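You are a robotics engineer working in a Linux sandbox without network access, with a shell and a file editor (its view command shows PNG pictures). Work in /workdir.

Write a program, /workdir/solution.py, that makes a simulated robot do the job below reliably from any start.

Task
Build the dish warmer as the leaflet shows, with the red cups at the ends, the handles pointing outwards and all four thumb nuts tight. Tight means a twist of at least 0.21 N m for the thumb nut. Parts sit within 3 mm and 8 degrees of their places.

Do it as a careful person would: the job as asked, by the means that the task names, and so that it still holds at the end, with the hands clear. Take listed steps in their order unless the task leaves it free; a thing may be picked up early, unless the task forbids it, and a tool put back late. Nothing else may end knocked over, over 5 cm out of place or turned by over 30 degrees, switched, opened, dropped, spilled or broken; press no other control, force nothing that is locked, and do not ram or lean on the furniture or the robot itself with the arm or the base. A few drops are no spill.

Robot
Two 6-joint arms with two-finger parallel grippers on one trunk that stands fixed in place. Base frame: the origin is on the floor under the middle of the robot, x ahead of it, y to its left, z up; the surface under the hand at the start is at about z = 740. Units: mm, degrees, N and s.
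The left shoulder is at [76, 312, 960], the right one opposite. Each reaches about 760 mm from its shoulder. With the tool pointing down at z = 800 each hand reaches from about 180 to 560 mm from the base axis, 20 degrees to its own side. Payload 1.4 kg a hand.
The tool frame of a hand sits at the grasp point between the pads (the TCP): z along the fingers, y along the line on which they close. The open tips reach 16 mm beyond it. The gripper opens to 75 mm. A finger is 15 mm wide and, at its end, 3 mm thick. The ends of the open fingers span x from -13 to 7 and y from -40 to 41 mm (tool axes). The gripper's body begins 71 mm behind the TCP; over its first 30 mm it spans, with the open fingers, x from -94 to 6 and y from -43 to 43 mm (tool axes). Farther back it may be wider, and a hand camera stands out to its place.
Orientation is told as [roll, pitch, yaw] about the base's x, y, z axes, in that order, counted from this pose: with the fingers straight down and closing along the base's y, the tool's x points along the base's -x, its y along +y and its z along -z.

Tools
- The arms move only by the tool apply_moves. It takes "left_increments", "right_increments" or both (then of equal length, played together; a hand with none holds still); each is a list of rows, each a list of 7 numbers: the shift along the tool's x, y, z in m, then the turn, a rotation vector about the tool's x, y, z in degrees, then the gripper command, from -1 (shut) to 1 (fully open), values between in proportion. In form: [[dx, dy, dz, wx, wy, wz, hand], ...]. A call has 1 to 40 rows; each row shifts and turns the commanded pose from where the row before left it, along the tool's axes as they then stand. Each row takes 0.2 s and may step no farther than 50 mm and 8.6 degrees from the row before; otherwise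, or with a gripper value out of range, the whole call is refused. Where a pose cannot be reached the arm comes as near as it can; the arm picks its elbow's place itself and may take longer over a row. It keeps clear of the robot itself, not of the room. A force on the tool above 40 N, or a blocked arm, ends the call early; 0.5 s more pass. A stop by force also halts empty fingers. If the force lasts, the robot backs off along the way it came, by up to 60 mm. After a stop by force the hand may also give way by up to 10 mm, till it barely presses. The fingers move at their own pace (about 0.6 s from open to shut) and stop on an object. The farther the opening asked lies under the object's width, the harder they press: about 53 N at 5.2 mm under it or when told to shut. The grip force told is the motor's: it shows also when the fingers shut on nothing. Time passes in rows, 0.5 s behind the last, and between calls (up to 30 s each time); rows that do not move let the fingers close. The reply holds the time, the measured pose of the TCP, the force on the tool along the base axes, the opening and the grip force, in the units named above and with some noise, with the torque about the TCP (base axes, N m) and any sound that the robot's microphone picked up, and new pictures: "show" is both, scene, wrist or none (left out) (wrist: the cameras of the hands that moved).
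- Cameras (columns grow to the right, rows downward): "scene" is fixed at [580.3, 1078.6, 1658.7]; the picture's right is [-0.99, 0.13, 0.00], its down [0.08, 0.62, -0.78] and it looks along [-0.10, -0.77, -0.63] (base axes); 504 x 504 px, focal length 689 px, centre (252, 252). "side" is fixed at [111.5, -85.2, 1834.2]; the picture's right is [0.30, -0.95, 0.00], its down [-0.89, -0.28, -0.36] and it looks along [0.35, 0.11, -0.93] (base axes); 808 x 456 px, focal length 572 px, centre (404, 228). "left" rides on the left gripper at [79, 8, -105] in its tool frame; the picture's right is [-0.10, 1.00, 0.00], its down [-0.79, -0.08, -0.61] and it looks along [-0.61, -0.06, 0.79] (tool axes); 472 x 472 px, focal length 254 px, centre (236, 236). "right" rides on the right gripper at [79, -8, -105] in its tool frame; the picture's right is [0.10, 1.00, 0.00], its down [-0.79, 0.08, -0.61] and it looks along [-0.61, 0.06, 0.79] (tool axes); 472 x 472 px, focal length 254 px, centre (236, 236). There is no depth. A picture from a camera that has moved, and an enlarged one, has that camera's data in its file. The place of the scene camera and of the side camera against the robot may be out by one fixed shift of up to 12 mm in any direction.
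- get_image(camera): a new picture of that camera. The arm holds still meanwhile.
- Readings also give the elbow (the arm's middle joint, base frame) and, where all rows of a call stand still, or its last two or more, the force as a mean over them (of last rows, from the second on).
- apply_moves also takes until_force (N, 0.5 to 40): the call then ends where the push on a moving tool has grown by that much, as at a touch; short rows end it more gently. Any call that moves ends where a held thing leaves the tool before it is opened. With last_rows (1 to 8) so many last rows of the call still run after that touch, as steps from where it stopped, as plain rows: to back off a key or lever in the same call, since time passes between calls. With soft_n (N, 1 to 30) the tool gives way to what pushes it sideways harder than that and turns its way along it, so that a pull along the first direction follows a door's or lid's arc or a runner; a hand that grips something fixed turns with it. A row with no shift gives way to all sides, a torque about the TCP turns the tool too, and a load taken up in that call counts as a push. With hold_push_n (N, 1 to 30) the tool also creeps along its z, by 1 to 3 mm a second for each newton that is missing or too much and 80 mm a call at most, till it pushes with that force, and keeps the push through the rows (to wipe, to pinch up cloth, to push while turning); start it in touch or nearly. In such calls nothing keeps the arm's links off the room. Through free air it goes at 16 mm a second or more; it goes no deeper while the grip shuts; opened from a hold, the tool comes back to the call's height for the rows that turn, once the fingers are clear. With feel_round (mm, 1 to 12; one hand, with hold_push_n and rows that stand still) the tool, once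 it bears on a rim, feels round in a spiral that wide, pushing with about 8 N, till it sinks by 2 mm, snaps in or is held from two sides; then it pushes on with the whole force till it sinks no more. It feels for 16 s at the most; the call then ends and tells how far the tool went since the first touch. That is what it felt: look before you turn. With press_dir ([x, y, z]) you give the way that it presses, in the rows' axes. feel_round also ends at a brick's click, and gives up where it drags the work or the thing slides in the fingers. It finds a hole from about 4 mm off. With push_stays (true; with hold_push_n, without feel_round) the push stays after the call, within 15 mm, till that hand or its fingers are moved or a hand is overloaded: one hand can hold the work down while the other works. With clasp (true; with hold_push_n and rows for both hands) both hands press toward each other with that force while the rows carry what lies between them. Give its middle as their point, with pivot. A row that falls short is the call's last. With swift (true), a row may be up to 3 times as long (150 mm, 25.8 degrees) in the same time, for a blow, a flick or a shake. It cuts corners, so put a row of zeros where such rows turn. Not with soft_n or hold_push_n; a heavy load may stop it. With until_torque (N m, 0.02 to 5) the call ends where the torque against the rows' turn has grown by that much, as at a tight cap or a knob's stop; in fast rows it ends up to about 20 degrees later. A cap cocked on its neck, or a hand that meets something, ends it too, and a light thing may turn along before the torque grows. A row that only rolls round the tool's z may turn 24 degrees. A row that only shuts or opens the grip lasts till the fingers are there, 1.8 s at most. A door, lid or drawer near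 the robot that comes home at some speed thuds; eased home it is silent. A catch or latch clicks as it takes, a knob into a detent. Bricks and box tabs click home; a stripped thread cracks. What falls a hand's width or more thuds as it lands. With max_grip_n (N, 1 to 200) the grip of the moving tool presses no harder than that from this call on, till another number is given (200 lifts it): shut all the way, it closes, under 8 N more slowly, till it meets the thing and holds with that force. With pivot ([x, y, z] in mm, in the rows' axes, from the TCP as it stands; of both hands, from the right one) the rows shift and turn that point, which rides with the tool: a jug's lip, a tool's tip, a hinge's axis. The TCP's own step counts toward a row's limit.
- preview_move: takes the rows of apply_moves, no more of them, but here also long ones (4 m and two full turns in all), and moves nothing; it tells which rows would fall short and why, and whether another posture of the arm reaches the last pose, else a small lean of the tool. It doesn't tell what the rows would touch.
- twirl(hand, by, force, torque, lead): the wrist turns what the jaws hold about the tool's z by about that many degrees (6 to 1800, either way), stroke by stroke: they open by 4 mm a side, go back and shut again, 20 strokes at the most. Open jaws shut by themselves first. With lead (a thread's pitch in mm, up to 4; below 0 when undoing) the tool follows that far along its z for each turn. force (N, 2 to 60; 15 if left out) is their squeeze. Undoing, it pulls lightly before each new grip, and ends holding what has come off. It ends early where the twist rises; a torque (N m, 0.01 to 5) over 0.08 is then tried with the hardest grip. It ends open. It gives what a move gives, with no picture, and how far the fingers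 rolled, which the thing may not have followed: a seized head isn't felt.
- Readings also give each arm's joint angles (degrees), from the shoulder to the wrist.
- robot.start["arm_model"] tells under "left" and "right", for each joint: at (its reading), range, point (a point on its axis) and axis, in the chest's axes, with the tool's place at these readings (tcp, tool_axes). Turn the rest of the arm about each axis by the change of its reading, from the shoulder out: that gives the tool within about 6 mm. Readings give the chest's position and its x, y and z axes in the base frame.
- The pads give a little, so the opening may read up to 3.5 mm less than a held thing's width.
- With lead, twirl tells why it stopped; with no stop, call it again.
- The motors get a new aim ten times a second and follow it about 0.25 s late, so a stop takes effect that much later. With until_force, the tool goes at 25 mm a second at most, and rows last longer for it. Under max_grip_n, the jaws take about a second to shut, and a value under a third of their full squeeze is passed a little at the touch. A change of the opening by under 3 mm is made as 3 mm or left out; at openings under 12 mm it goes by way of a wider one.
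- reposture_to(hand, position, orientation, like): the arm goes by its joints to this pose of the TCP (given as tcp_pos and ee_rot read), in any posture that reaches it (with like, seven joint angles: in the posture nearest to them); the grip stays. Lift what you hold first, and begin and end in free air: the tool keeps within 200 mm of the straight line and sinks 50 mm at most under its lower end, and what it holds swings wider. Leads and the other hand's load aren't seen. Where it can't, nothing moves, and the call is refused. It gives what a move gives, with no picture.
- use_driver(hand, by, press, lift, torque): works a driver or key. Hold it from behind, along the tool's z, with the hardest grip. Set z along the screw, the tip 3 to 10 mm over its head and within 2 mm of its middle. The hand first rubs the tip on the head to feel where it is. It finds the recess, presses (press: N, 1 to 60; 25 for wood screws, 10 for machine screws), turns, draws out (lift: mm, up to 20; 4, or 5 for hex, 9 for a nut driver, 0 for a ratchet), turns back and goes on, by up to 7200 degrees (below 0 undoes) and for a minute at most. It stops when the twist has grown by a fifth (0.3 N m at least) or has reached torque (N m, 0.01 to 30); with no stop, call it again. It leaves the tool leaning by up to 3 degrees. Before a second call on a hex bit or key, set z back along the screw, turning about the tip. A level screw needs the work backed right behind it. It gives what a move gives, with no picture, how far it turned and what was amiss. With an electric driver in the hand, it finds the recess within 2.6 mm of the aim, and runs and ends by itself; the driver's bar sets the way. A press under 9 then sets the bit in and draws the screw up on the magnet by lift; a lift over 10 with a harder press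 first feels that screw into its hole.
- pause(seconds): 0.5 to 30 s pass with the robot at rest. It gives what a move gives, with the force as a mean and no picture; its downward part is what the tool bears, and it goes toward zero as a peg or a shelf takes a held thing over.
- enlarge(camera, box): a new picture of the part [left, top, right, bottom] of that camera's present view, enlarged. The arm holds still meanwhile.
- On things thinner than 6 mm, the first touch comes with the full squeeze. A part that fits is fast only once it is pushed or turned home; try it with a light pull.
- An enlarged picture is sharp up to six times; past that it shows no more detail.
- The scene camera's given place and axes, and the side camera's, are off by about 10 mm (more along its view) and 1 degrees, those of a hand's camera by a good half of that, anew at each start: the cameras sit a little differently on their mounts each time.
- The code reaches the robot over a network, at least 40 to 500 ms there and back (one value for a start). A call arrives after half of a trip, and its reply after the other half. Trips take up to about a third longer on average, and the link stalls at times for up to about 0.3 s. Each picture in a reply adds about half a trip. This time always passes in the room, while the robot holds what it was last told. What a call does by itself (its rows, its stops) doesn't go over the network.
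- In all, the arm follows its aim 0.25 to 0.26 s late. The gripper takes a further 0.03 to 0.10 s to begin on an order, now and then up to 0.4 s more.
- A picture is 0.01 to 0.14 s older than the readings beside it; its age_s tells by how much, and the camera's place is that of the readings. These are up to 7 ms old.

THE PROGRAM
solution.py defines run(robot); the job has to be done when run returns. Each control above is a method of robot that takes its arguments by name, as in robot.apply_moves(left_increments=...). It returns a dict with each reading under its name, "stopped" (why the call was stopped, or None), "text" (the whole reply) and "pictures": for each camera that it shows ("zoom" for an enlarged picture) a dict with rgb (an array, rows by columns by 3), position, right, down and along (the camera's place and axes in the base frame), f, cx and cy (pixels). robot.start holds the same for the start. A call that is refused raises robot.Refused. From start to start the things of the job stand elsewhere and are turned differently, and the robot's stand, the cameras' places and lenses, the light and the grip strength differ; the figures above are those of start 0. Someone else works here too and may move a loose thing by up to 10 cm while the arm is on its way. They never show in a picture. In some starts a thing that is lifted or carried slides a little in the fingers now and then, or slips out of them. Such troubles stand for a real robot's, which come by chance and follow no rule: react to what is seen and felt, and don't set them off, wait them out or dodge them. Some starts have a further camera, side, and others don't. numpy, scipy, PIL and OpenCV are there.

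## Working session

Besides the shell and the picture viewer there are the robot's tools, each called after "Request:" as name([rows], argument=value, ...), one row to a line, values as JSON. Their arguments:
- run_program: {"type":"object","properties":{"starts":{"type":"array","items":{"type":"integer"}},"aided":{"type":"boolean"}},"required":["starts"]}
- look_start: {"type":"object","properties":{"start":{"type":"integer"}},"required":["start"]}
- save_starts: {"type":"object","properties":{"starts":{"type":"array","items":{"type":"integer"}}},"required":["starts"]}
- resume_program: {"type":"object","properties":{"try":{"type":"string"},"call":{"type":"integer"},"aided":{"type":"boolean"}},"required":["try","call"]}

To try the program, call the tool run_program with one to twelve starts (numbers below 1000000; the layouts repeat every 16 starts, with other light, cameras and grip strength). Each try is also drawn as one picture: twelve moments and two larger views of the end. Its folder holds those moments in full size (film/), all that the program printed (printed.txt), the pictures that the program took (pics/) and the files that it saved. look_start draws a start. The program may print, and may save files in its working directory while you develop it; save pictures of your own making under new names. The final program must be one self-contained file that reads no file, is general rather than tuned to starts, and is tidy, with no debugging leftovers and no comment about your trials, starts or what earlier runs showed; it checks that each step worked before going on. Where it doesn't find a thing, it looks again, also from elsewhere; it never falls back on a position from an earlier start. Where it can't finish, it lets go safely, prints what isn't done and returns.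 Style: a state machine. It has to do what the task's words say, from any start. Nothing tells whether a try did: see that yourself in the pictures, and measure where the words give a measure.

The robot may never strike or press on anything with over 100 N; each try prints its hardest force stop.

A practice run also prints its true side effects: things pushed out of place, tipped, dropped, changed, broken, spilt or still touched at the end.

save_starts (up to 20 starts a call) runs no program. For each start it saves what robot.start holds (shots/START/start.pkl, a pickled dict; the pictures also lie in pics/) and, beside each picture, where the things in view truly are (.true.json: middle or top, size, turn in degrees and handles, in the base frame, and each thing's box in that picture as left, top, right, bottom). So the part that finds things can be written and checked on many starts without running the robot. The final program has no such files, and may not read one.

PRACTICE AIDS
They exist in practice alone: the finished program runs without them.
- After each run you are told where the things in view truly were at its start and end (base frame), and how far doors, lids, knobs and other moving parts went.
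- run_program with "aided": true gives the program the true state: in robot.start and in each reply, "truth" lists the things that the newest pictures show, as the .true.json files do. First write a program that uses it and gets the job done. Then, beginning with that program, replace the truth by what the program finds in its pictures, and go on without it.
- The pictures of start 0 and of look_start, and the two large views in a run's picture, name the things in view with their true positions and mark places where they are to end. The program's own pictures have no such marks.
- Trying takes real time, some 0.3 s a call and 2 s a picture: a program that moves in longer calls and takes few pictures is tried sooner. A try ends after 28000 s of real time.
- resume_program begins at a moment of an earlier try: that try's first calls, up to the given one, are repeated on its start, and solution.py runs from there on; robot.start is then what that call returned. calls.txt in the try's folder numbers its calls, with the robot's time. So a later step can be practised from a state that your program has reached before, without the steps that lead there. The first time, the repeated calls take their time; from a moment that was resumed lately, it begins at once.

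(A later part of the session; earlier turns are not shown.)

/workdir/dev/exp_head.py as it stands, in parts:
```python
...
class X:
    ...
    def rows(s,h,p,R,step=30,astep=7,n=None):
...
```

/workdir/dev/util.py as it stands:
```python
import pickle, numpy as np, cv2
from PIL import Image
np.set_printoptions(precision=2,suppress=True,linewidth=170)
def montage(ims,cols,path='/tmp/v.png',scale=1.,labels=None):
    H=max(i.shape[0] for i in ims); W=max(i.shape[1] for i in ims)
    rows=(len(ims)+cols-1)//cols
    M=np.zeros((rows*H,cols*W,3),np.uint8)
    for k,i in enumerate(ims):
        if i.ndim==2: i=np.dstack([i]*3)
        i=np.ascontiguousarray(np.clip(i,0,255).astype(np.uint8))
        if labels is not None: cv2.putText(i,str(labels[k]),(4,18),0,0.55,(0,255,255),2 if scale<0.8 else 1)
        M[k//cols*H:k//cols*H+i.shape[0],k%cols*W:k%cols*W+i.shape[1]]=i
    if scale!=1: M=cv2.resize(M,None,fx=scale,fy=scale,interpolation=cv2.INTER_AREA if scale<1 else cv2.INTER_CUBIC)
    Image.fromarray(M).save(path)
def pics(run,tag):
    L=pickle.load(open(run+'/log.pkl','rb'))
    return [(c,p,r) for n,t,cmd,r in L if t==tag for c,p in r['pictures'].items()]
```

View /tmp/v.png

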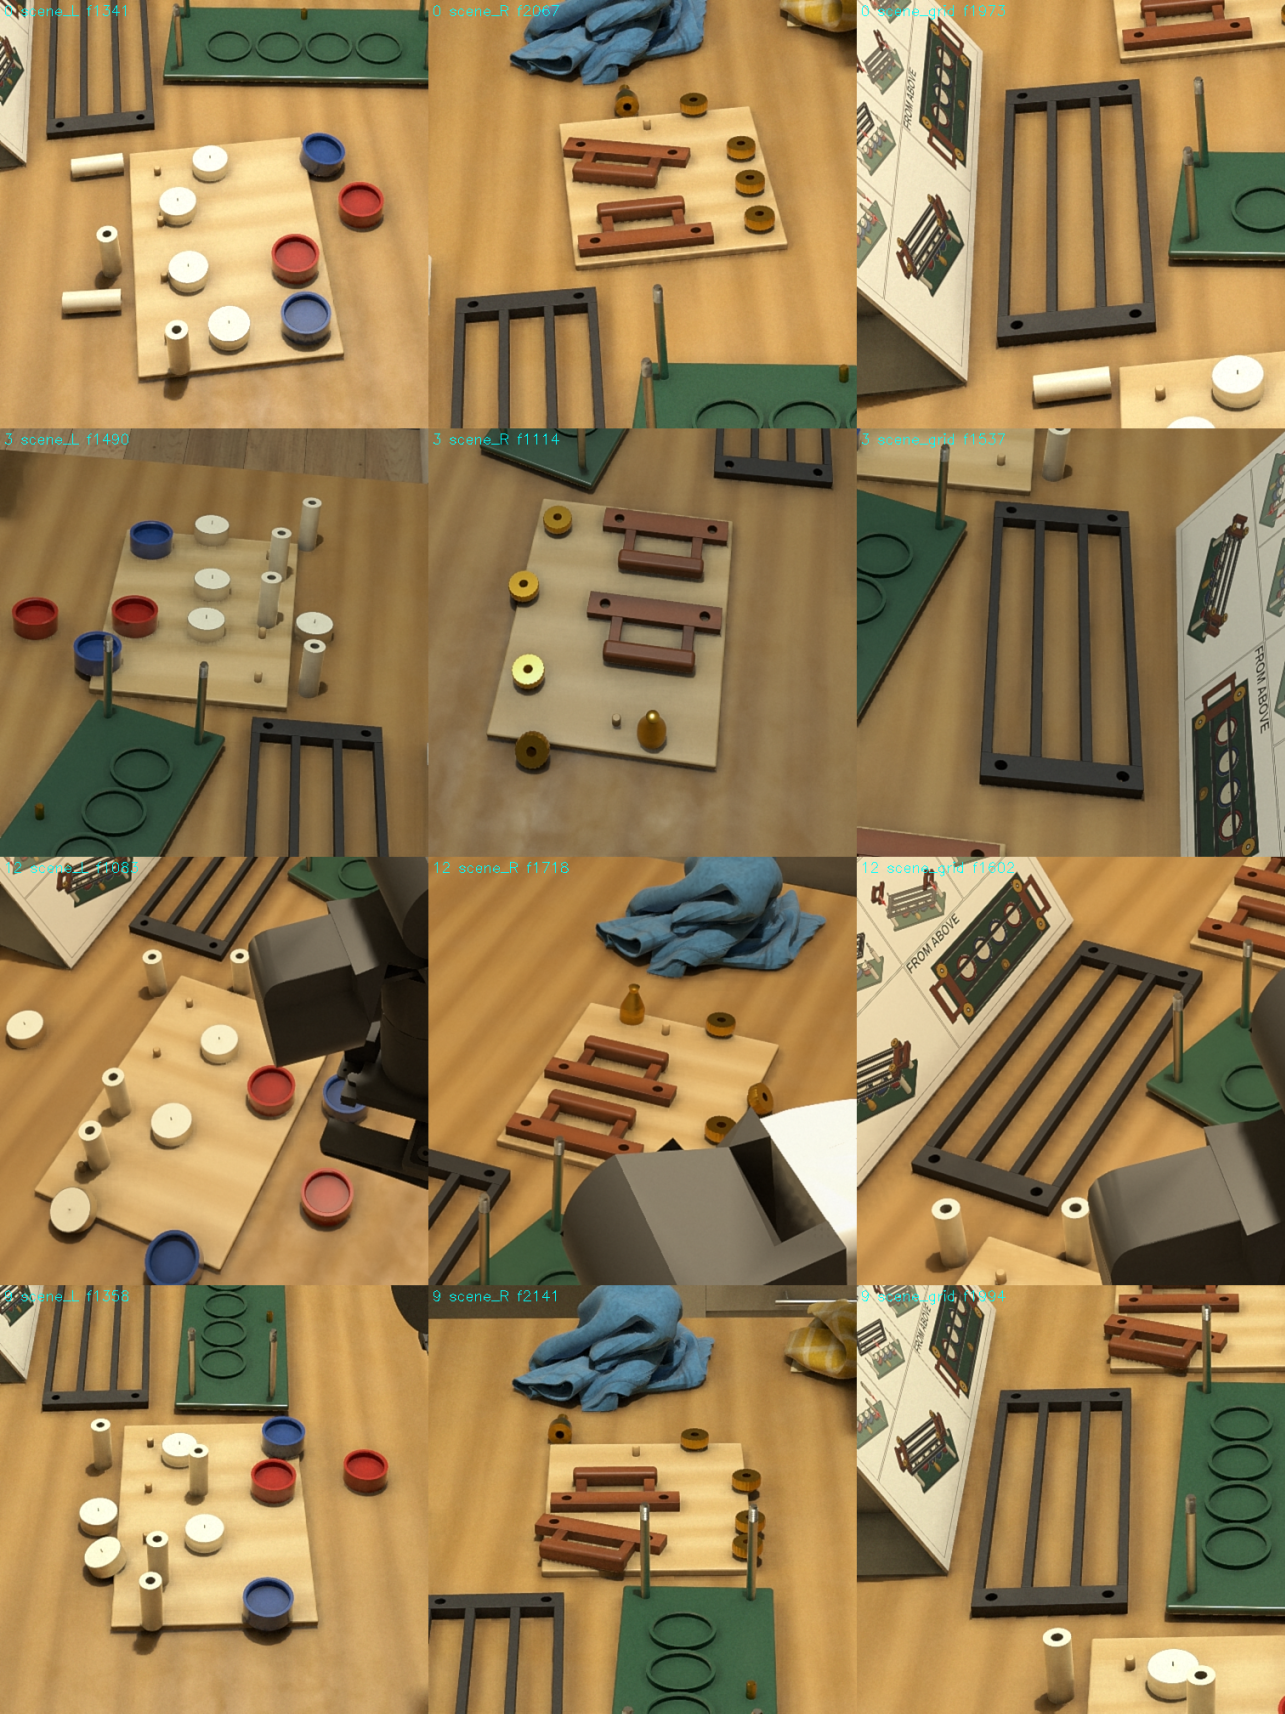

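View /tmp/v2.png

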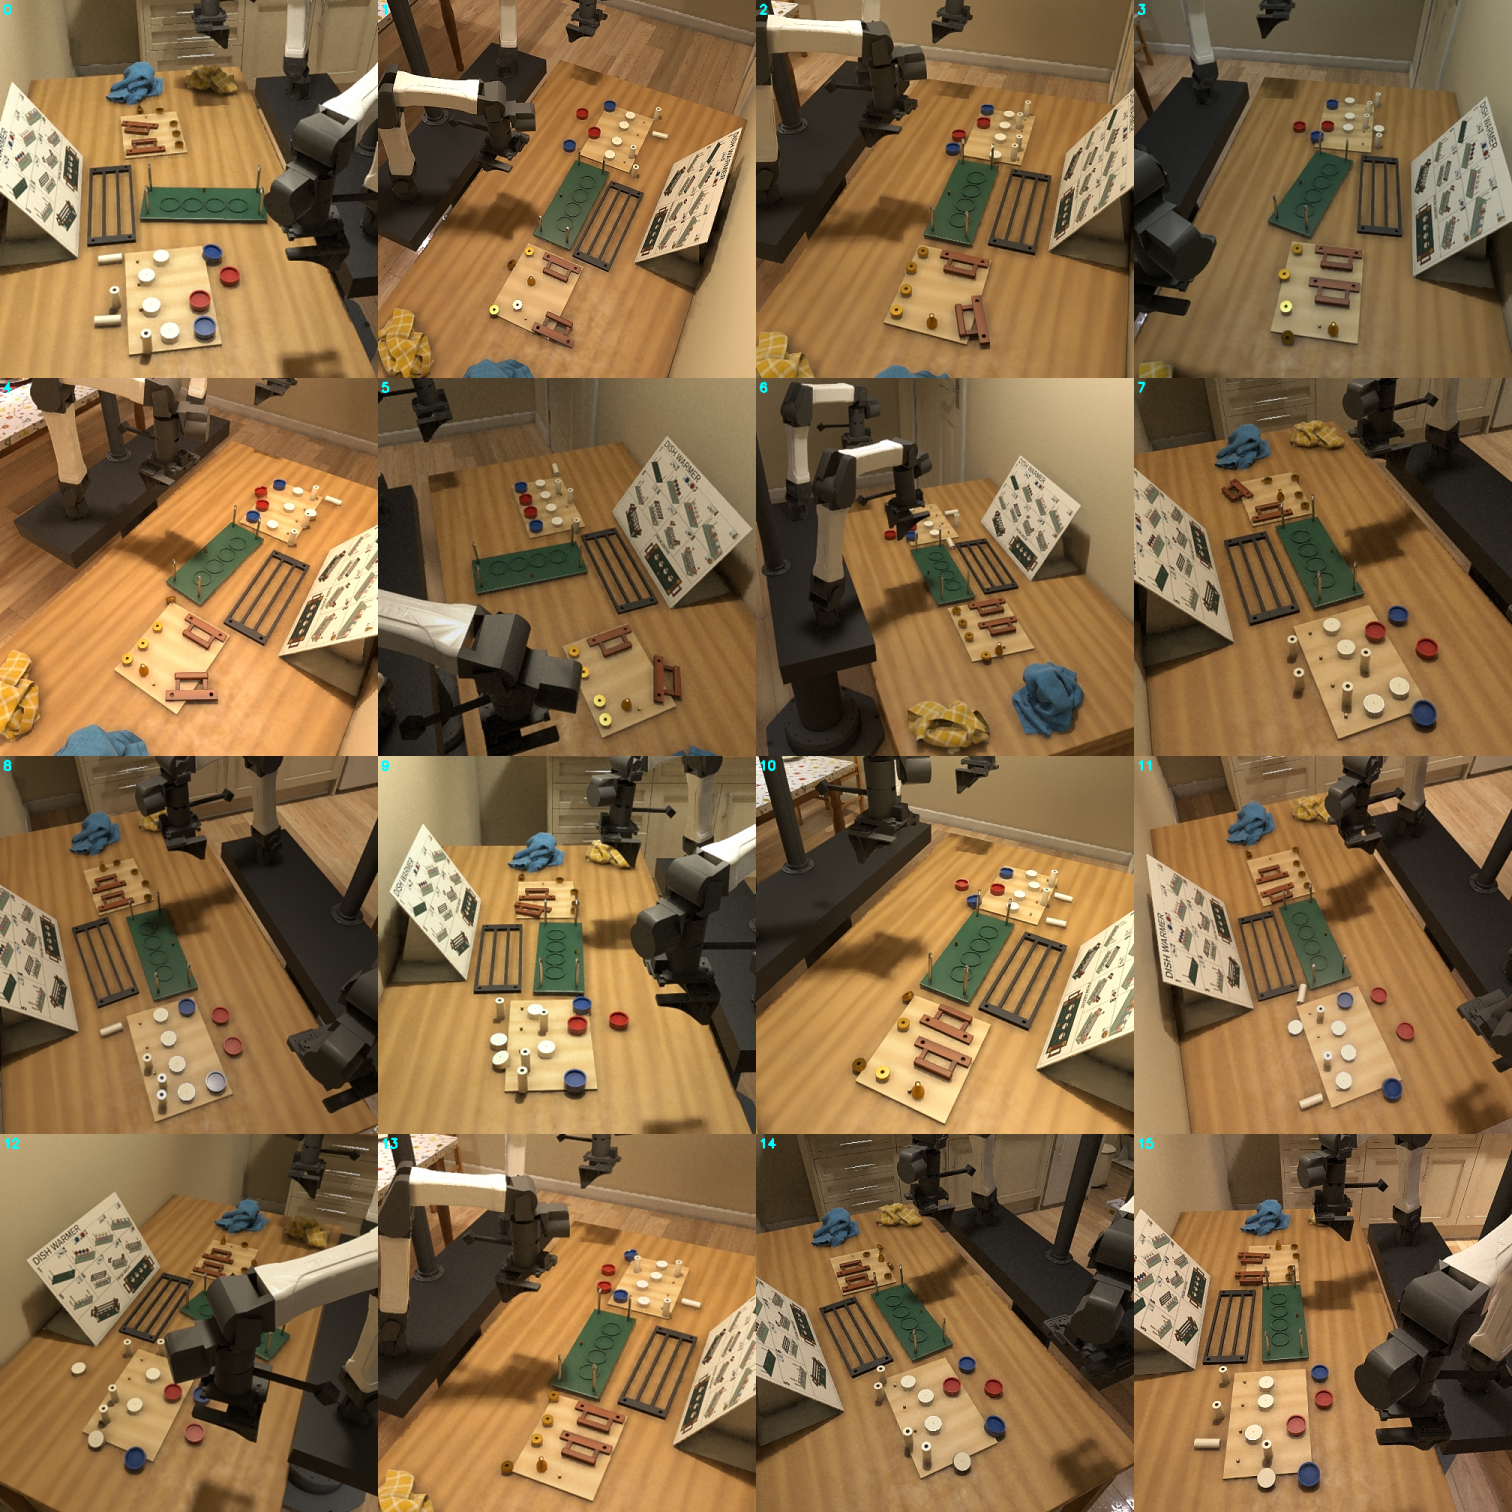

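```bash
mkdir -p /workdir/dev/src; cd /workdir/dev/src
cat > 10_math.py <<'E'
"""Builds the dish warmer of the leaflet with two arms.

Units are mm and degrees, and a pose is a 4 x 4 matrix in the robot's base frame. The file goes
from geometry over vision, arm control and planning to the job itself, which is a state machine.
"""
import itertools
from dataclasses import dataclass

import cv2
import numpy as np
from scipy.spatial import ConvexHull
from scipy.spatial.transform import Rotation

# ---------------------------------------------------------------- poses

X, Y, Z = np.eye(3)
RAD = np.pi / 180
TABLE = 740.0
HANDS = ("left", "right")
DOWN = np.diag([-1.0, 1.0, -1.0])


def unit(v):
    return v / np.maximum(np.linalg.norm(v, axis=-1, keepdims=True), 1e-9)


def rot(vector):
    """Rotation matrices of rotation vectors."""
    return Rotation.from_rotvec(np.asarray(vector, float) * RAD).as_matrix()


def rotvec(matrix):
    return Rotation.from_matrix(matrix).as_rotvec() / RAD


def pose(position=(0, 0, 0), rotation=np.eye(3)):
    """One pose, or a stack of them."""
    position, rotation = np.asarray(position, float), np.asarray(rotation, float)
    out = np.zeros(np.broadcast_shapes(position.shape[:-1], rotation.shape[:-2]) + (4, 4))
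    out[..., :3, :3], out[..., :3, 3], out[..., 3, 3] = rotation, position, 1
    return out


def spin(angle, axis=Z):
    return pose(rotation=rot(np.multiply.outer(angle, axis)))


def inv(frame):
    return np.linalg.inv(frame)


def place(frame, points):
    """Points given in a frame (or a stack of frames), in that frame's parent."""
    return np.asarray(points, float) @ np.swapaxes(frame[..., :3, :3], -1, -2) + (
        frame[..., None, :3, 3] if np.ndim(points) > 1 else frame[..., :3, 3])


def nudged(frame, step):
    """The frame shifted by step[:3] and turned about its own origin by step[3:]."""
    return pose(frame[:3, 3] + step[:3], rot(step[3:]) @ frame[:3, :3])


def gap(frame, other):
    """The step that nudges the frame onto the other one."""
    return np.r_[other[:3, 3] - frame[:3, 3], rotvec(other[:3, :3] @ frame[:3, :3].T)]


def angle(a, b):
    return np.degrees(np.arccos(np.clip(np.sum(unit(a) * unit(b), -1), -1, 1)))


def swing(a, b):
    """The shortest rotation vector that turns direction a onto direction b."""
    return unit(np.cross(a, b)) * angle(a, b)


def heading(frame):
    return np.degrees(np.arctan2(frame[1, 0], frame[0, 0]))


def wrap(degrees):
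    return (degrees + 180) % 360 - 180


def spread(across, up, tilt, turn):
    """Covariance of a pose from its standard deviations."""
    return np.diag(np.square([across, across, up, tilt, tilt, turn], dtype=float))

E
cat > 20_shape.py <<'E'

# ---------------------------------------------------------------- shapes

PLANES = 14


def hull(points):
    """The convex solid round the points, as rows [n, d] with n.x + d <= 0 inside."""
    planes = np.unique(ConvexHull(points).equations.round(5) + 0.0, axis=0)
    return np.resize(planes, (PLANES, 4))


def corners(low, high):
    return np.array(list(itertools.product(*zip(low, high))), float)


def disc(radius, z, count=12):
    turn = np.arange(count) * 2 * np.pi / count
    return np.c_[radius * np.cos(turn), radius * np.sin(turn), np.full(count, z)]


def clearance(points, solids):
    """How far the points lie outside the nearest solid (negative inside)."""
    out = np.full(points.shape[:-1], 1e3, np.float32)
    points = points.astype(np.float32)
    for solid in solids.astype(np.float32):
        out = np.minimum(out, (points @ solid[:, :3].T + solid[:, 3]).max(-1))
    return out


def hidden(points, eye, solids, shrink=0.0):
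    """Whether a solid stands between the eye and each of the points."""
    if not len(solids) or not len(points):
        return np.zeros(len(points), bool)
    planes = solids.reshape(-1, 4)
    at_point = (points @ planes[:, :3].T + planes[:, 3] + shrink).reshape(len(points), -1, PLANES)
    slope = (planes[:, :3] @ eye + planes[:, 3] + shrink).reshape(-1, PLANES) - at_point
    cut = -at_point / np.where(slope == 0, 1e-9, slope)
    enter = np.where(slope < 0, cut, 0).max(-1)
    leave = np.where(slope >= 0, cut, 1).min(-1)
    return ((leave - enter) * np.linalg.norm(eye - points, axis=1)[:, None] > 1.5).any(-1)


class Shape:
    """A rigid thing: the edges that a camera sees of it and the convex solids that it fills."""

    def __init__(self, pitch):
        self.pitch = pitch
        self.edges = np.zeros((0, 15))    # point, tangent, both faces, bevel, shading, weight
        self.flanks = np.zeros((0, 6))    # point on an upright axis, radius, its slope, weight
        self.solids = np.zeros((0, PLANES, 4))
        self.skin = np.zeros((0, 3))

    def _stations(self, length):
        count = max(1, round(length / self.pitch))
        return (np.arange(count) + 0.5) / count

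    def edge(self, points, tangent, face, other, bevel=0.0, shading=0, weight=1.0):
        """Shading is 1 where the first face looks brighter than the other, -1 where darker."""
        columns = [np.broadcast_to(v, points.shape) for v in (points, tangent, face, other)]
        rest = np.tile([bevel, shading, weight], (len(points), 1))
        self.edges = np.vstack([self.edges, np.hstack(columns + [rest])])

    def line(self, start, end, face, other, **looks):
        start, way = np.array(start, float), np.subtract(end, start)
        self.edge(start + np.outer(self._stations(np.linalg.norm(way)), way), unit(way),
                  face, other, **looks)

    def circle(self, centre, radius, face, other, **looks):
        """The faces are given by their outward and upward parts."""
        out = disc(1, 0, max(12, len(self._stations(2 * np.pi * radius))))
        self.edge(centre + radius * out, np.cross(Z, out), unit(face[0] * out + face[1] * Z),
                  unit(other[0] * out + other[1] * Z), **looks)

    def flank(self, foot, radius, top, top_radius, weight=1.0):
        """The smooth side of an upright cone or cylinder."""
        height = top - foot[2]
        self.flanks = np.vstack([self.flanks] + [
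            [*(foot + s * height * Z), radius + s * (top_radius - radius),
             (top_radius - radius) / height, weight] for s in self._stations(height)])

    def solid(self, points):
        self.solids = np.concatenate([self.solids, hull(points)[None]])
        self.skin = np.vstack([self.skin, points])

    def drum(self, centre, radius, low, high, top_radius=None):
        self.solid(np.vstack([disc(radius, low), disc(top_radius or radius, high)]) + centre)

    def bar(self, low, high, bevel, along=(0, 1, 2), **looks):
        """A box, with its edges along the given axes."""
        self.solid(corners(low, high))
        for axis in along:
            b, c = (axis + 1) % 3, (axis + 2) % 3
            for sb, sc in itertools.product((-1, 1), repeat=2):
                start = np.array(low, float)
                start[b], start[c] = (high if sb > 0 else low)[b], (high if sc > 0 else low)[c]
                end = start.copy()
                start[axis], end[axis] = low[axis] + bevel, high[axis] - bevel
                self.line(start, end, sb * np.eye(3)[b], sc * np.eye(3)[c], bevel=bevel, **looks)

    def solids_at(self, frame):
        return self.solids @ inv(frame)

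    def outline(self, frame, eye):
        """Points, tangents, brighter sides and weights (0 if turned away) of all the edges."""
        eye = place(inv(frame), eye)
        point, tangent, a, b = (self.edges[:, k:k + 3] for k in range(0, 12, 3))
        bevel, shading, weight = self.edges[:, 12:13], self.edges[:, 13:14], self.edges[:, 14]
        core = point - bevel * (a + b)
        sight = unit(eye - core)
        fa, fb = np.sum(a * sight, 1), np.sum(b * sight, 1)
        crease = (fa > 0) & (fb > 0)
        normal = unit(np.where(crease[:, None], a + b, abs(fb)[:, None] * a + abs(fa)[:, None] * b))
        point = core + bevel * normal
        side = np.cross(tangent, sight)
        first = np.where(fa > 0, np.sum(side * (np.sum(a * b, 1)[:, None] * a - b), 1),
                         np.sum(side * b, 1))
        bright = shading * np.sign(first)[:, None] * side
        weight = weight * (np.maximum(fa, fb) > 0.12) * np.where(
            crease, (np.minimum(fa, fb) > 0.06) / (1 + bevel[:, 0] ** 2), 1)

        centre, radius, slope = self.flanks[:, :3], self.flanks[:, 3], self.flanks[:, 4]
        away = eye - centre
        cosine = (radius + slope * away[:, 2]) / np.maximum(np.hypot(away[:, 0], away[:, 1]), 1e-6)
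        turn = np.arctan2(away[:, 1], away[:, 0]) + np.outer([1, -1], np.arccos(cosine.clip(-1, 1)))
        out = np.stack([np.cos(turn), np.sin(turn), 0 * turn], -1)
        point = np.vstack([point, *(centre + radius[:, None] * out)])
        tangent = np.vstack([tangent, *unit(slope[:, None] * out + Z)])
        bright = np.vstack([bright, *(0 * out)])
        weight = np.r_[weight, np.tile(self.flanks[:, 5] * (abs(cosine) < 0.95), 2)]
        rotation = frame[:3, :3].T
        return place(frame, point), tangent @ rotation, bright @ rotation, weight

E
cat > 30_view.py <<'E'

# ---------------------------------------------------------------- fitting shapes to pictures

RANDOM = np.random.default_rng(0)


class View:
    """A picture, the pose of its camera and the solids known to block its sight."""

    def __init__(self, picture, camera, screens=np.zeros((0, PLANES, 4))):
        self.rgb = np.ascontiguousarray(picture["rgb"], np.uint8)
        self.size = np.array(self.rgb.shape[1::-1])
        self.f, self.centre = picture["f"], np.array([picture["cx"], picture["cy"]]) - 0.5
        self.camera, self.screens = camera, screens
        self.tone = cv2.GaussianBlur(16 * np.sqrt(self.rgb.astype(np.float32) + 4), (0, 0), 0.8)
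        self._fields = {}

    @property
    def eye(self):
        return self.camera[:3, 3]

    def project(self, points):
        local = (points - self.eye) @ self.camera[:3, :3]
        return self.centre + self.f * local[..., :2] / np.maximum(local[..., 2:], 1)

    def ray(self, pixels):
        local = np.insert((pixels - self.centre) / self.f, 2, 1.0, axis=-1)
        return local @ self.camera[:3, :3].T

    def on_level(self, pixels, z):
        ray = self.ray(pixels)
        return self.eye + ray * (z - self.eye[2]) / np.minimum(ray[..., 2:], -1e-3)

    def inside(self, pixels, margin=3):
        return ((pixels >= margin) & (pixels < self.size - margin)).all(-1)

    def field(self, blur):
        """The direction of the sharp edges near each pixel, as a doubled angle."""
        if not self._fields:
            gx, gy = (cv2.Sobel(self.tone, -1, k, 1 - k) / 8 for k in (1, 0))
            xx, xy, yy = (np.einsum("ijk,ijk->ij", a, b) for a, b in ((gx, gx), (gx, gy), (gy, gy)))
            strength = np.sqrt(xx + yy)
            sharp = np.maximum(strength - cv2.GaussianBlur(strength, (0, 0), 2.5), 0)
            scale = sharp ** 2 / (sharp ** 2 + 1.5 ** 2) / (xx + yy + 1e-3)
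            self._fields[0] = np.dstack([(xx - yy) * scale, 2 * xy * scale])
        if blur not in self._fields:
            self._fields[blur] = cv2.GaussianBlur(self._fields[0], (0, 0), blur) * max(1, blur / 1.3)
        return self._fields[blur]


def sample(image, pixels):
    return cv2.remap(image, np.ascontiguousarray(pixels, np.float32), None, cv2.INTER_LINEAR)


class Trace:
    """The edges of a shape where a view should show them, and how they move with its pose."""

    def __init__(self, view, shape, frame, screens=(), most=None):
        points, tangents, bright, weight = shape.outline(frame, view.eye)
        keep = np.flatnonzero((weight > 0) & view.inside(view.project(points)))
        self.whole = np.sum(weight)
        if most and len(keep) > most:
            keep = keep[np.linspace(0, len(keep) - 1, most).astype(int)]
        keep = keep[~hidden(points[keep], view.eye, np.concatenate([view.screens, *screens]))]
        if len(shape.solids) > 2:
            keep = keep[~hidden(points[keep], view.eye, shape.solids_at(frame), 1.3)]
        self.view, self.keep, self.points, self.weight = view, keep, points[keep], weight[keep]
        self.pixels = view.project(self.points)
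        axes = view.camera[:3, :3].T
        depth = (self.points - view.eye) @ axes[2]
        slant = (self.pixels - view.centre) / view.f
        shift = (axes[:2] - slant[..., None] * axes[2]) * (view.f / depth)[:, None, None]
        lever = (self.points - frame[:3, 3])[:, None]
        self.motion = np.concatenate([shift, np.cross(lever, shift) * RAD], -1)
        self.along = unit(np.einsum("nij,nj->ni", shift, tangents[keep]))
        self.normal = self.along[:, ::-1] * [1, -1]
        self.across = np.einsum("ni,nij->nj", self.normal, self.motion)
        self.shading = np.sign(np.einsum("nj,nj->n", self.across[:, :3], bright[keep]))
        nx, ny = self.normal.T
        self.doubled = np.c_[nx * nx - ny * ny, 2 * nx * ny] * self.weight[:, None]

    def match(self, steps, blur):
        """How well the picture's edges agree with the trace after each of the steps."""
        moved = self.pixels + (steps @ self.motion.reshape(-1, 6).T).reshape(len(steps), -1, 2)
        found = sample(self.view.field(blur), moved)
        return found.reshape(len(steps), -1) @ self.doubled.ravel() / self.weight.sum()

    def peaks(self, reach):
        """Offsets along the normals, and strengths, of the edges within reach of the trace."""
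        offsets = np.arange(-reach - 1, reach + 1.1, 0.5)
        line = self.pixels[:, None] + offsets[:, None] * self.normal[:, None]
        tone = sum(sample(self.view.tone, line + k * self.along[:, None]) for k in (-1.5, 0, 1.5))
        slope = (tone[:, 2:] - tone[:, :-2]) / 3
        size = np.linalg.norm(slope, axis=2)
        before, here, after = size[:, :-2], size[:, 1:-1], size[:, 2:]
        peak = (here >= before) & (here > after)
        peak &= slope[:, 1:-1].sum(2) * self.shading[:, None] >= 0
        fine = 0.25 * (before - after) / np.minimum(before - 2 * here + after, -1e-6)
        strength = peak * here ** 2 / (here ** 2 + 4.0 ** 2)
        return offsets[2:-2] + fine.clip(-0.25, 0.25), strength


@dataclass
class Fit:
    frame: np.ndarray
    information: np.ndarray    # what the pictures alone tell about the pose
    support: float             # share of the visible edges that were found
    seen: float                # share of the edges that were visible


def search(view, shape, frame, doubt, screens):
    """Tries many poses within the doubt, ever closer round the best ones."""
    trace = Trace(view, shape, frame, screens, most=130)
    if len(trace.keep) < 8:
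        return frame
    root = np.linalg.cholesky(doubt)
    stretch = trace.across @ root
    sizes, ways = np.linalg.eigh(stretch.T @ stretch / len(stretch))
    sizes, ways = np.sqrt(np.maximum(sizes, 1e-6)), root @ ways
    blurs = [b for b in (8, 5, 3, 2, 1.3) if b <= max(2, sizes.max() / 2)]
    count = int(np.clip(30 * np.prod(np.maximum(1, sizes / blurs[0])), 400, 4000))
    tries = RANDOM.normal(size=(count, 6)) * 1.2 * (sizes > 0.5)
    for blur in blurs:
        for _ in range(2):
            score = trace.match(tries @ ways.T, blur) - 0.004 * np.sum(tries ** 2, 1)
            best = tries[np.argsort(-score)[:25]]
            shake = RANDOM.normal(size=(250, 6)) * np.minimum(0.7 * blur / sizes, 0.5)
            tries = np.vstack([best, np.repeat(best, 10, 0) + shake * (sizes > 0.5)])
    return nudged(frame, ways @ best[0])


def fit(views, shape, guess, doubt, screens=(), start=None):
    """The pose of a shape near a guess, from its edges in views that agree with one another."""
    frame = search(views[0], shape, guess, doubt, screens) if start is None else start
    prior = np.linalg.inv(doubt)
    for reach, widths in ((6, (2.5, 1.8, 1.3, 1.0)), (3, (1.0, 0.8, 0.7, 0.7))):
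        traces = [Trace(view, shape, frame, screens, most=400) for view in views]
        seen = max(t.weight.sum() / max(1, min(t.whole, 400)) for t in traces)
        traces = [t for t in traces if len(t.keep) >= 6]
        if not traces:
            return Fit(guess, np.zeros((6, 6)), 0.0, 0.0)
        offsets, strength = (np.vstack(part) for part in zip(*(t.peaks(reach) for t in traces)))
        across = np.vstack([t.across for t in traces])
        weight = np.concatenate([t.weight for t in traces])
        step, pull = np.zeros(6), gap(frame, guess)
        for width in widths:
            miss = offsets - (across @ step)[:, None]
            share = strength * np.exp(-0.5 * (miss / width) ** 2)
            total = share.sum(1)
            trust = weight * total / (total + 0.15) / (1 + width ** 2)
            target = (share * miss).sum(1) / (total + 1e-9)
            information = across.T @ (across * trust[:, None])
            step += np.linalg.solve(information + prior,
                                    across.T @ (trust * target) + prior @ (pull - step))
        frame = nudged(frame, step)
    found = (strength * np.exp(-0.5 * (miss / 1.1) ** 2)).max(1)
    return Fit(frame, information, float(found @ weight / weight.sum()), seen)

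E
cat > 25_parts.py <<'E'

# ---------------------------------------------------------------- the parts

ORIGIN = np.zeros(3)
UP, UNDER, OUT, IN = (0, 1), (0, -1), (1, 0), (-1, 0)
PLATE, ROD_TOP = 14.4, 105.0
RODS = np.array([[x, y, 0.0] for x in (-145, 145) for y in (45, -45)])
RINGS = np.array([[x, 12, 0.0] for x in (-90, -30, 30, 90)])
PEG = np.array([0, -44, 0.0])


def base_shape(ri=24.2, ro=27.7, rh=4.0, rod=3.95, tip=3.0, peg=3.95, ph=14.0):
    shape = Shape(4.0)
    shape.solid(corners((-165, -65, 0), (165, 65, PLATE)))
    for s in (-1, 1):
        shape.line((-162, 65 * s, PLATE), (162, 65 * s, PLATE), Z, s * Y, bevel=3.0)
        shape.line((165 * s, -62, PLATE), (165 * s, 62, PLATE), Z, s * X, bevel=3.0)
    for ring, (radius, wall) in itertools.product(RINGS, ((ri, IN), (ro, OUT))):
        shape.circle(ring + (PLATE + rh) * Z, radius, UP, wall, shading=1)
        shape.circle(ring + PLATE * Z, radius, UNDER, wall, shading=1, weight=0.6)
    for at in RODS:
        shape.flank(at + (PLATE + 2) * Z, rod, ROD_TOP - 3, rod, weight=0.7)
        shape.circle(at + ROD_TOP * Z, tip, UP, (1, 1), weight=0.5)
        shape.drum(at, 4.1, PLATE, ROD_TOP)
    shape.flank(PEG + PLATE * Z, peg, PLATE + ph - 1, peg)
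    shape.drum(PEG, 4.1, PLATE, PLATE + ph)
    return shape


def round_shape(radius, height, top_hole=0.0, bottom_hole=0.0, side_weight=1.0):
    """A drum about its middle."""
    shape = Shape(2.0)
    for s, hole in ((1, top_hole), (-1, bottom_hole)):
        shape.circle(s * height / 2 * Z, radius, (0, s), OUT, weight=1.0 if s > 0 else side_weight)
        if hole:
            shape.circle(s * height / 2 * Z, hole, (0, s), (0, s))
    shape.flank(-height / 2 * Z, radius, height / 2, radius, weight=side_weight)
    shape.drum(ORIGIN, radius, -height / 2, height / 2)
    return shape


def snuffer_shape(r=12.0, z1=12.0, r2=4.0, z2=32.0, r3=6.0, z3=38.0, hole=4.7, z0=-12.0):
    shape = Shape(1.5)
    shape.circle(z0 * Z, r, UNDER, OUT)
    shape.circle(z0 * Z, hole, UNDER, UNDER)
    shape.flank(z0 * Z, r, z0 + z1, r)
    shape.flank((z0 + z1) * Z, r, z0 + z2, r2)
    shape.flank((z0 + z2) * Z, r2, z0 + z3, r3)
    shape.circle((z0 + z3) * Z, r3, (0.4, 1), (1, -0.3))
    shape.drum(ORIGIN, r, z0, z0 + z1)
    shape.drum(ORIGIN, r, z0 + z1, z0 + z3 + 2, 5.0)
    return shape


def grid_shape(end=22.0, hole=4.8, outer=10.0, mid=18.0, w=8.0, lo=-6.0, hi=6.0, bev=0.6):
    shape = Shape(4.0)
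    for s in (-1, 1):
        shape.bar((145 * s - end / 2, -60, -6), (145 * s + end / 2, 60, 6), 0.0)
        shape.bar((-134, s * (60 - outer / 2) - outer / 2, -6),
                  (134, s * (60 - outer / 2) + outer / 2, 6), bev, along=[0])
        shape.bar((-134, s * mid - w / 2, lo), (134, s * mid + w / 2, hi), bev, along=[0])
    for at, s in itertools.product(RODS, (-1, 1)):
        shape.circle(at + 6 * s * Z, hole, (0, s), (0, s))
    return shape


def handle_shape(w=11.0, t=10.0, hole=4.8, x0=36.0, x1=52.0, gl=41.0, gz0=0.0, gz1=16.0, bev=3.0,
                 sy=32.0, sw=4.0, sz0=0.0, sz1=10.0):
    """The origin lies in the middle of the bar with the holes, and x points to the grip."""
    shape = Shape(3.0)
    shape.bar((-w, -60, -5), (w, 60, t - 5), 0.0)
    shape.bar((x0, -gl, gz0 - 5), (x1, gl, gz1 - 5), bev)
    for s in (-1, 1):
        shape.bar((w, s * sy - sw, sz0 - 5), (x0, s * sy + sw, sz1 - 5), 0.5, along=[0])
        shape.circle(45 * s * Y + (t - 5) * Z, hole, UP, UP)
        shape.circle(45 * s * Y - 5 * Z, hole, UNDER, UNDER)
    return shape

E
cd /workdir; cat > dev/load.py <<'E'
"""exec the source parts into the caller's namespace (dev only)"""
import glob,os
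os.environ.setdefault('OMP_NUM_THREADS','1')
for _f in sorted(glob.glob('/workdir/dev/src/*.py')): exec(compile(open(_f).read(),_f,'exec'))
exec(open('/workdir/dev/util.py').read())
import time
def cam_of(p): return pose(p['position'],Rotation.from_matrix(np.array([p['right'],p['down'],p['along']]).T).as_matrix())
def overlay(view,items,im=None,s=1,col=(255,0,255),screens=()):
    if im is None: im=cv2.resize(view.rgb,None,fx=s,fy=s,interpolation=cv2.INTER_CUBIC)
    for shape,frame in items:
        t=Trace(view,shape,frame,screens)
        for p in t.pixels: cv2.circle(im,(int((p[0]+.5)*s*8-4),int((p[1]+.5)*s*8-4)),7,col,-1,cv2.LINE_AA,3)
    return im
E
cat > /tmp/a.py <<'E'
exec(open('/workdir/dev/load.py').read())
L=pickle.load(open('runs/005_start0/log.pkl','rb'))
T=L[0][3]['truth']
for t in T: print(t['name'],t['centre'],t['yaw'],t['tilt'])
for n,t,cmd,r in L[:3]: print(n,t,{k:(v['position'],v['right']) for k,v in r['pictures'].items()})
E
python3 /tmp/a.py
```

```text
warmer base [407.0, 44.0, 792.0] -9.0 0
top grid [653.0, 0.0, 746.0] -90.0 0
candle cup [464.0, 370.0, 758.0] -90.0 0
tea light [536.0, 440.0, 756.0] -90.0 0
candle cup [464.0, 440.0, 758.0] -90.0 0
tea light [569.0, 370.0, 756.0] -145.0 0
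candle cup [415.0, 232.0, 754.0] -157.0 12
tea light [574.0, 285.0, 756.0] 91.0 0
candle cup [386.0, 304.0, 750.0] -173.0 0
tea light [536.0, 230.0, 756.0] -90.0 0
china pillar [584.0, 468.0, 775.0] -62.0 0
china pillar [663.0, 387.0, 749.0] -93.0 90
china pillar [644.0, 345.0, 767.0] 155.0 0
china pillar [656.0, 210.0, 749.0] -88.0 90
wooden handle [547.0, -238.0, 756.0] -88.0 0
wooden handle [561.0, -345.0, 756.0] 73.0 0
start None {'scene': (array([ 580.3, 1078.6, 1658.7]), array([-0.99,  0.13,  0.  ])), 'right': (array([ 198.1, -450. , 1099.7]), array([-0.09,  1.  , -0.01])), 'left': (array([ 168.5,  486. , 1103. ]), array([ 0.08,  1.  , -0.  ])), 'side': (array([ 111.5,  -85.2, 1834.2]), array([ 0.3 , -0.95,  0.  ]))}
apply_moves handle_full {'right': (array([ 404.1, -224.4,  928.1]), array([ 0.06,  1.  , -0.03]))}
enlarge handle {'zoom': (array([ 404.2, -224.4,  928.1]), array([ 0.07,  1.  , -0.03]))}
```

```bash
cd /workdir; cat > dev/dims.py <<'E'
exec(open('/workdir/dev/load.py').read())
def fitdims(make,dims,items,free,it=6,verbose=True):
    """items: [view,frame]; joint GN on poses + dims"""
    dims=dict(dims)
    for k in range(it):
        sh=make(**dims); rows=[];res=[];W=[]; n=len(items)*6+len(free)
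        alt=[make(**{**dims,f:dims[f]+0.01}) for f in free]
        for i,(v,T) in enumerate(items):
            t=Trace(v,sh,T); off,st=t.peaks(7 if k<it//2 else 3); wd=[4,3,2,1.5,1,1,.8,.8][min(7,k*8//it)]
            share=st*np.exp(-.5*(off/wd)**2); tot=share.sum(1); J=np.zeros((len(tot),n)); J[:,6*i:6*i+6]=t.across
            for j,a in enumerate(alt):
                P=a.outline(T,v.eye)[0]
                if len(P)!=len(sh.outline(T,v.eye)[0]): P=make(**{**dims,free[j]:dims[free[j]]-0.01}).outline(T,v.eye)[0]; sg=-1
                else: sg=1
                J[:,6*len(items)+j]=sg*((P[t.keep]-t.points)*t.across[:,:3]).sum(1)/0.01
            rows.append(J); res.append((share*off).sum(1)/(tot+1e-9)); W.append(t.weight*tot/(tot+.15))
        J=np.vstack(rows); r=np.concatenate(res); w=np.concatenate(W)
        H=J.T@(J*w[:,None])+np.eye(n)*0.3; d=np.linalg.solve(H,J.T@(w*r))
        for i in range(len(items)): items[i][1]=nudged(items[i][1],d[6*i:6*i+6])
        for j,f in enumerate(free): dims[f]+=d[6*len(items)+j]
    sd=np.sqrt(np.diag(np.linalg.inv(H)))[6*len(items):]*0.5
    if verbose: print({f:(round(float(dims[f]),2),round(float(s),2)) for f,s in zip(free,sd)},'rms %.2f'%np.sqrt(w@r**2/w.sum()))
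    return dims
def views(run,tag): return [View(p,cam_of(p)) for c,p,r in pics(run,tag)]
E
cat > /tmp/a.py <<'E'
exec(open('/workdir/dev/dims.py').read())
R='runs/005_start0'; ims=[]
def go(make,dims,free,vs,Ts,D=spread(10,6,3,3),it=8):
    sh=make(**dims); items=[]
    for v,T in zip(vs,Ts):
        t0=time.time(); best=max((fit([v],sh,T,D) for _ in range(3)),key=lambda f:f.support); items.append([v,best.frame])
        print('  sup %.2f seen %.2f'%(best.support,best.seen),gap(T,best.frame),'%.0f ms'%((time.time()-t0)*333))
    for _ in range(2): dims=fitdims(make,dims,items,free,it)
    for v,T in items: ims.append(overlay(v,[(make(**dims),T)]))
go(round_shape,dict(radius=23.5,height=20,top_hole=20.5),['height','top_hole'],views(R,'cup'),[pose([386,304,750])]*2)
go(round_shape,dict(radius=19,height=16),['height'],views(R,'light'),[pose([536,230,756])]*2)
v=views(R,'pillar'); ly=pose([656,210,750],rot([0,90,0]))
go(round_shape,dict(radius=10,height=55,top_hole=4.7,bottom_hole=4.7),['radius','top_hole','bottom_hole'],v,[pose([584,468,775]),pose([584,468,775])]*0+[ly,pose([584,468,775]),ly,pose([584,468,775])][:0]+[pose([584,468,775]),ly,pose([584,468,775])])
go(round_shape,dict(radius=14.5,height=12,top_hole=4.3),['height','top_hole'],views(R,'nut'),[pose([457,-280,754])]*2)
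h=pose([547,-238,753],rot([0,0,-88]))@pose([-20.5,0,0])
go(handle_shape,dict(w=11.0, t=10.0, hole=4.8, x0=36.0, x1=52.0, gl=41.0, gz0=0.0, gz1=16.0, bev=3.0,sy=32.0, sw=4.0, sz0=0.0, sz1=10.0),'w t hole x0 x1 gl gz1 bev sy sw sz0 sz1'.split(),views(R,'handle'),[h]*2)
g=pose([653,0,746],rot([0,0,-90]))@pose([145,0,0])
montage(ims,4,'/tmp/v.png',0.9)
E
python3 /tmp/a.py
```

```text
  sup 0.81 seen 1.00 [12.31 -2.57 -7.58  0.13 -1.91 -0.  ] 14 ms
  sup 0.80 seen 1.00 [14.5   4.39  0.98 -1.08 -2.74 -0.  ] 15 ms
{'height': (19.53, 0.04), 'top_hole': (20.59, 0.01)} rms 0.41
{'height': (18.68, 0.04), 'top_hole': (20.59, 0.01)} rms 0.35
  sup 0.81 seen 1.00 [13.17 -6.18 -4.93 -0.74 -2.07  0.  ] 11 ms
  sup 0.79 seen 1.00 [14.4  -0.03  2.8  -2.07 -2.36 -0.01] 12 ms
{'height': (15.05, 0.04)} rms 0.26
{'height': (15.05, 0.04)} rms 0.27
  sup 0.86 seen 1.00 [13.86  9.08 -0.47  0.34 -1.89  0.  ] 11 ms
  sup 0.73 seen 1.00 [14.46  0.09  6.6   0.02 -2.85  4.46] 12 ms
  sup 0.57 seen 1.00 [13.67 17.82  6.93 -1.23 -3.36  0.04] 14 ms
{'radius': (10.11, 0.02), 'top_hole': (4.44, 0.04), 'bottom_hole': (4.62, 0.03)} rms 0.40
{'radius': (10.16, 0.02), 'top_hole': (4.46, 0.04), 'bottom_hole': (4.65, 0.03)} rms 0.41
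  sup 0.55 seen 1.00 [-14.35  -5.69   3.69   2.13   1.51   0.  ] 12 ms
  sup 0.41 seen 1.00 [-15.88  -6.21   2.55   1.99  -1.41  -0.  ] 14 ms
{'height': (13.16, 0.05), 'top_hole': (4.54, 0.02)} rms 0.66
{'height': (13.46, 0.05), 'top_hole': (4.54, 0.02)} rms 0.66
  sup 0.66 seen 0.96 [-10.97   7.71   9.21   3.6    1.03  -0.14] 13 ms
  sup 0.71 seen 0.93 [-12.1   -1.73   8.65   2.97   0.43  -0.09] 14 ms
{'w': (10.93, 0.02), 't': (9.82, 0.06), 'hole': (4.78, 0.03), 'x0': (37.15, 0.08), 'x1': (51.52, 0.11), 'gl': (39.65, 0.1), 'gz1': (15.52, 0.14), 'bev': (1.37, 0.25), 'sy': (32.02, 0.03), 'sw': (4.81, 0.03), 'sz0': (0.47, 0.09), 'sz1': (10.26, 0.08)} rms 0.45
{'w': (10.94, 0.02), 't': (9.64, 0.06), 'hole': (4.78, 0.03), 'x0': (36.9, 0.08), 'x1': (51.59, 0.11), 'gl': (39.36, 0.1), 'gz1': (15.31, 0.15), 'bev': (1.88, 0.24), 'sy': (32.0, 0.03), 'sw': (4.77, 0.03), 'sz0': (0.05, 0.09), 'sz1': (9.94, 0.08)} rms 0.45
```

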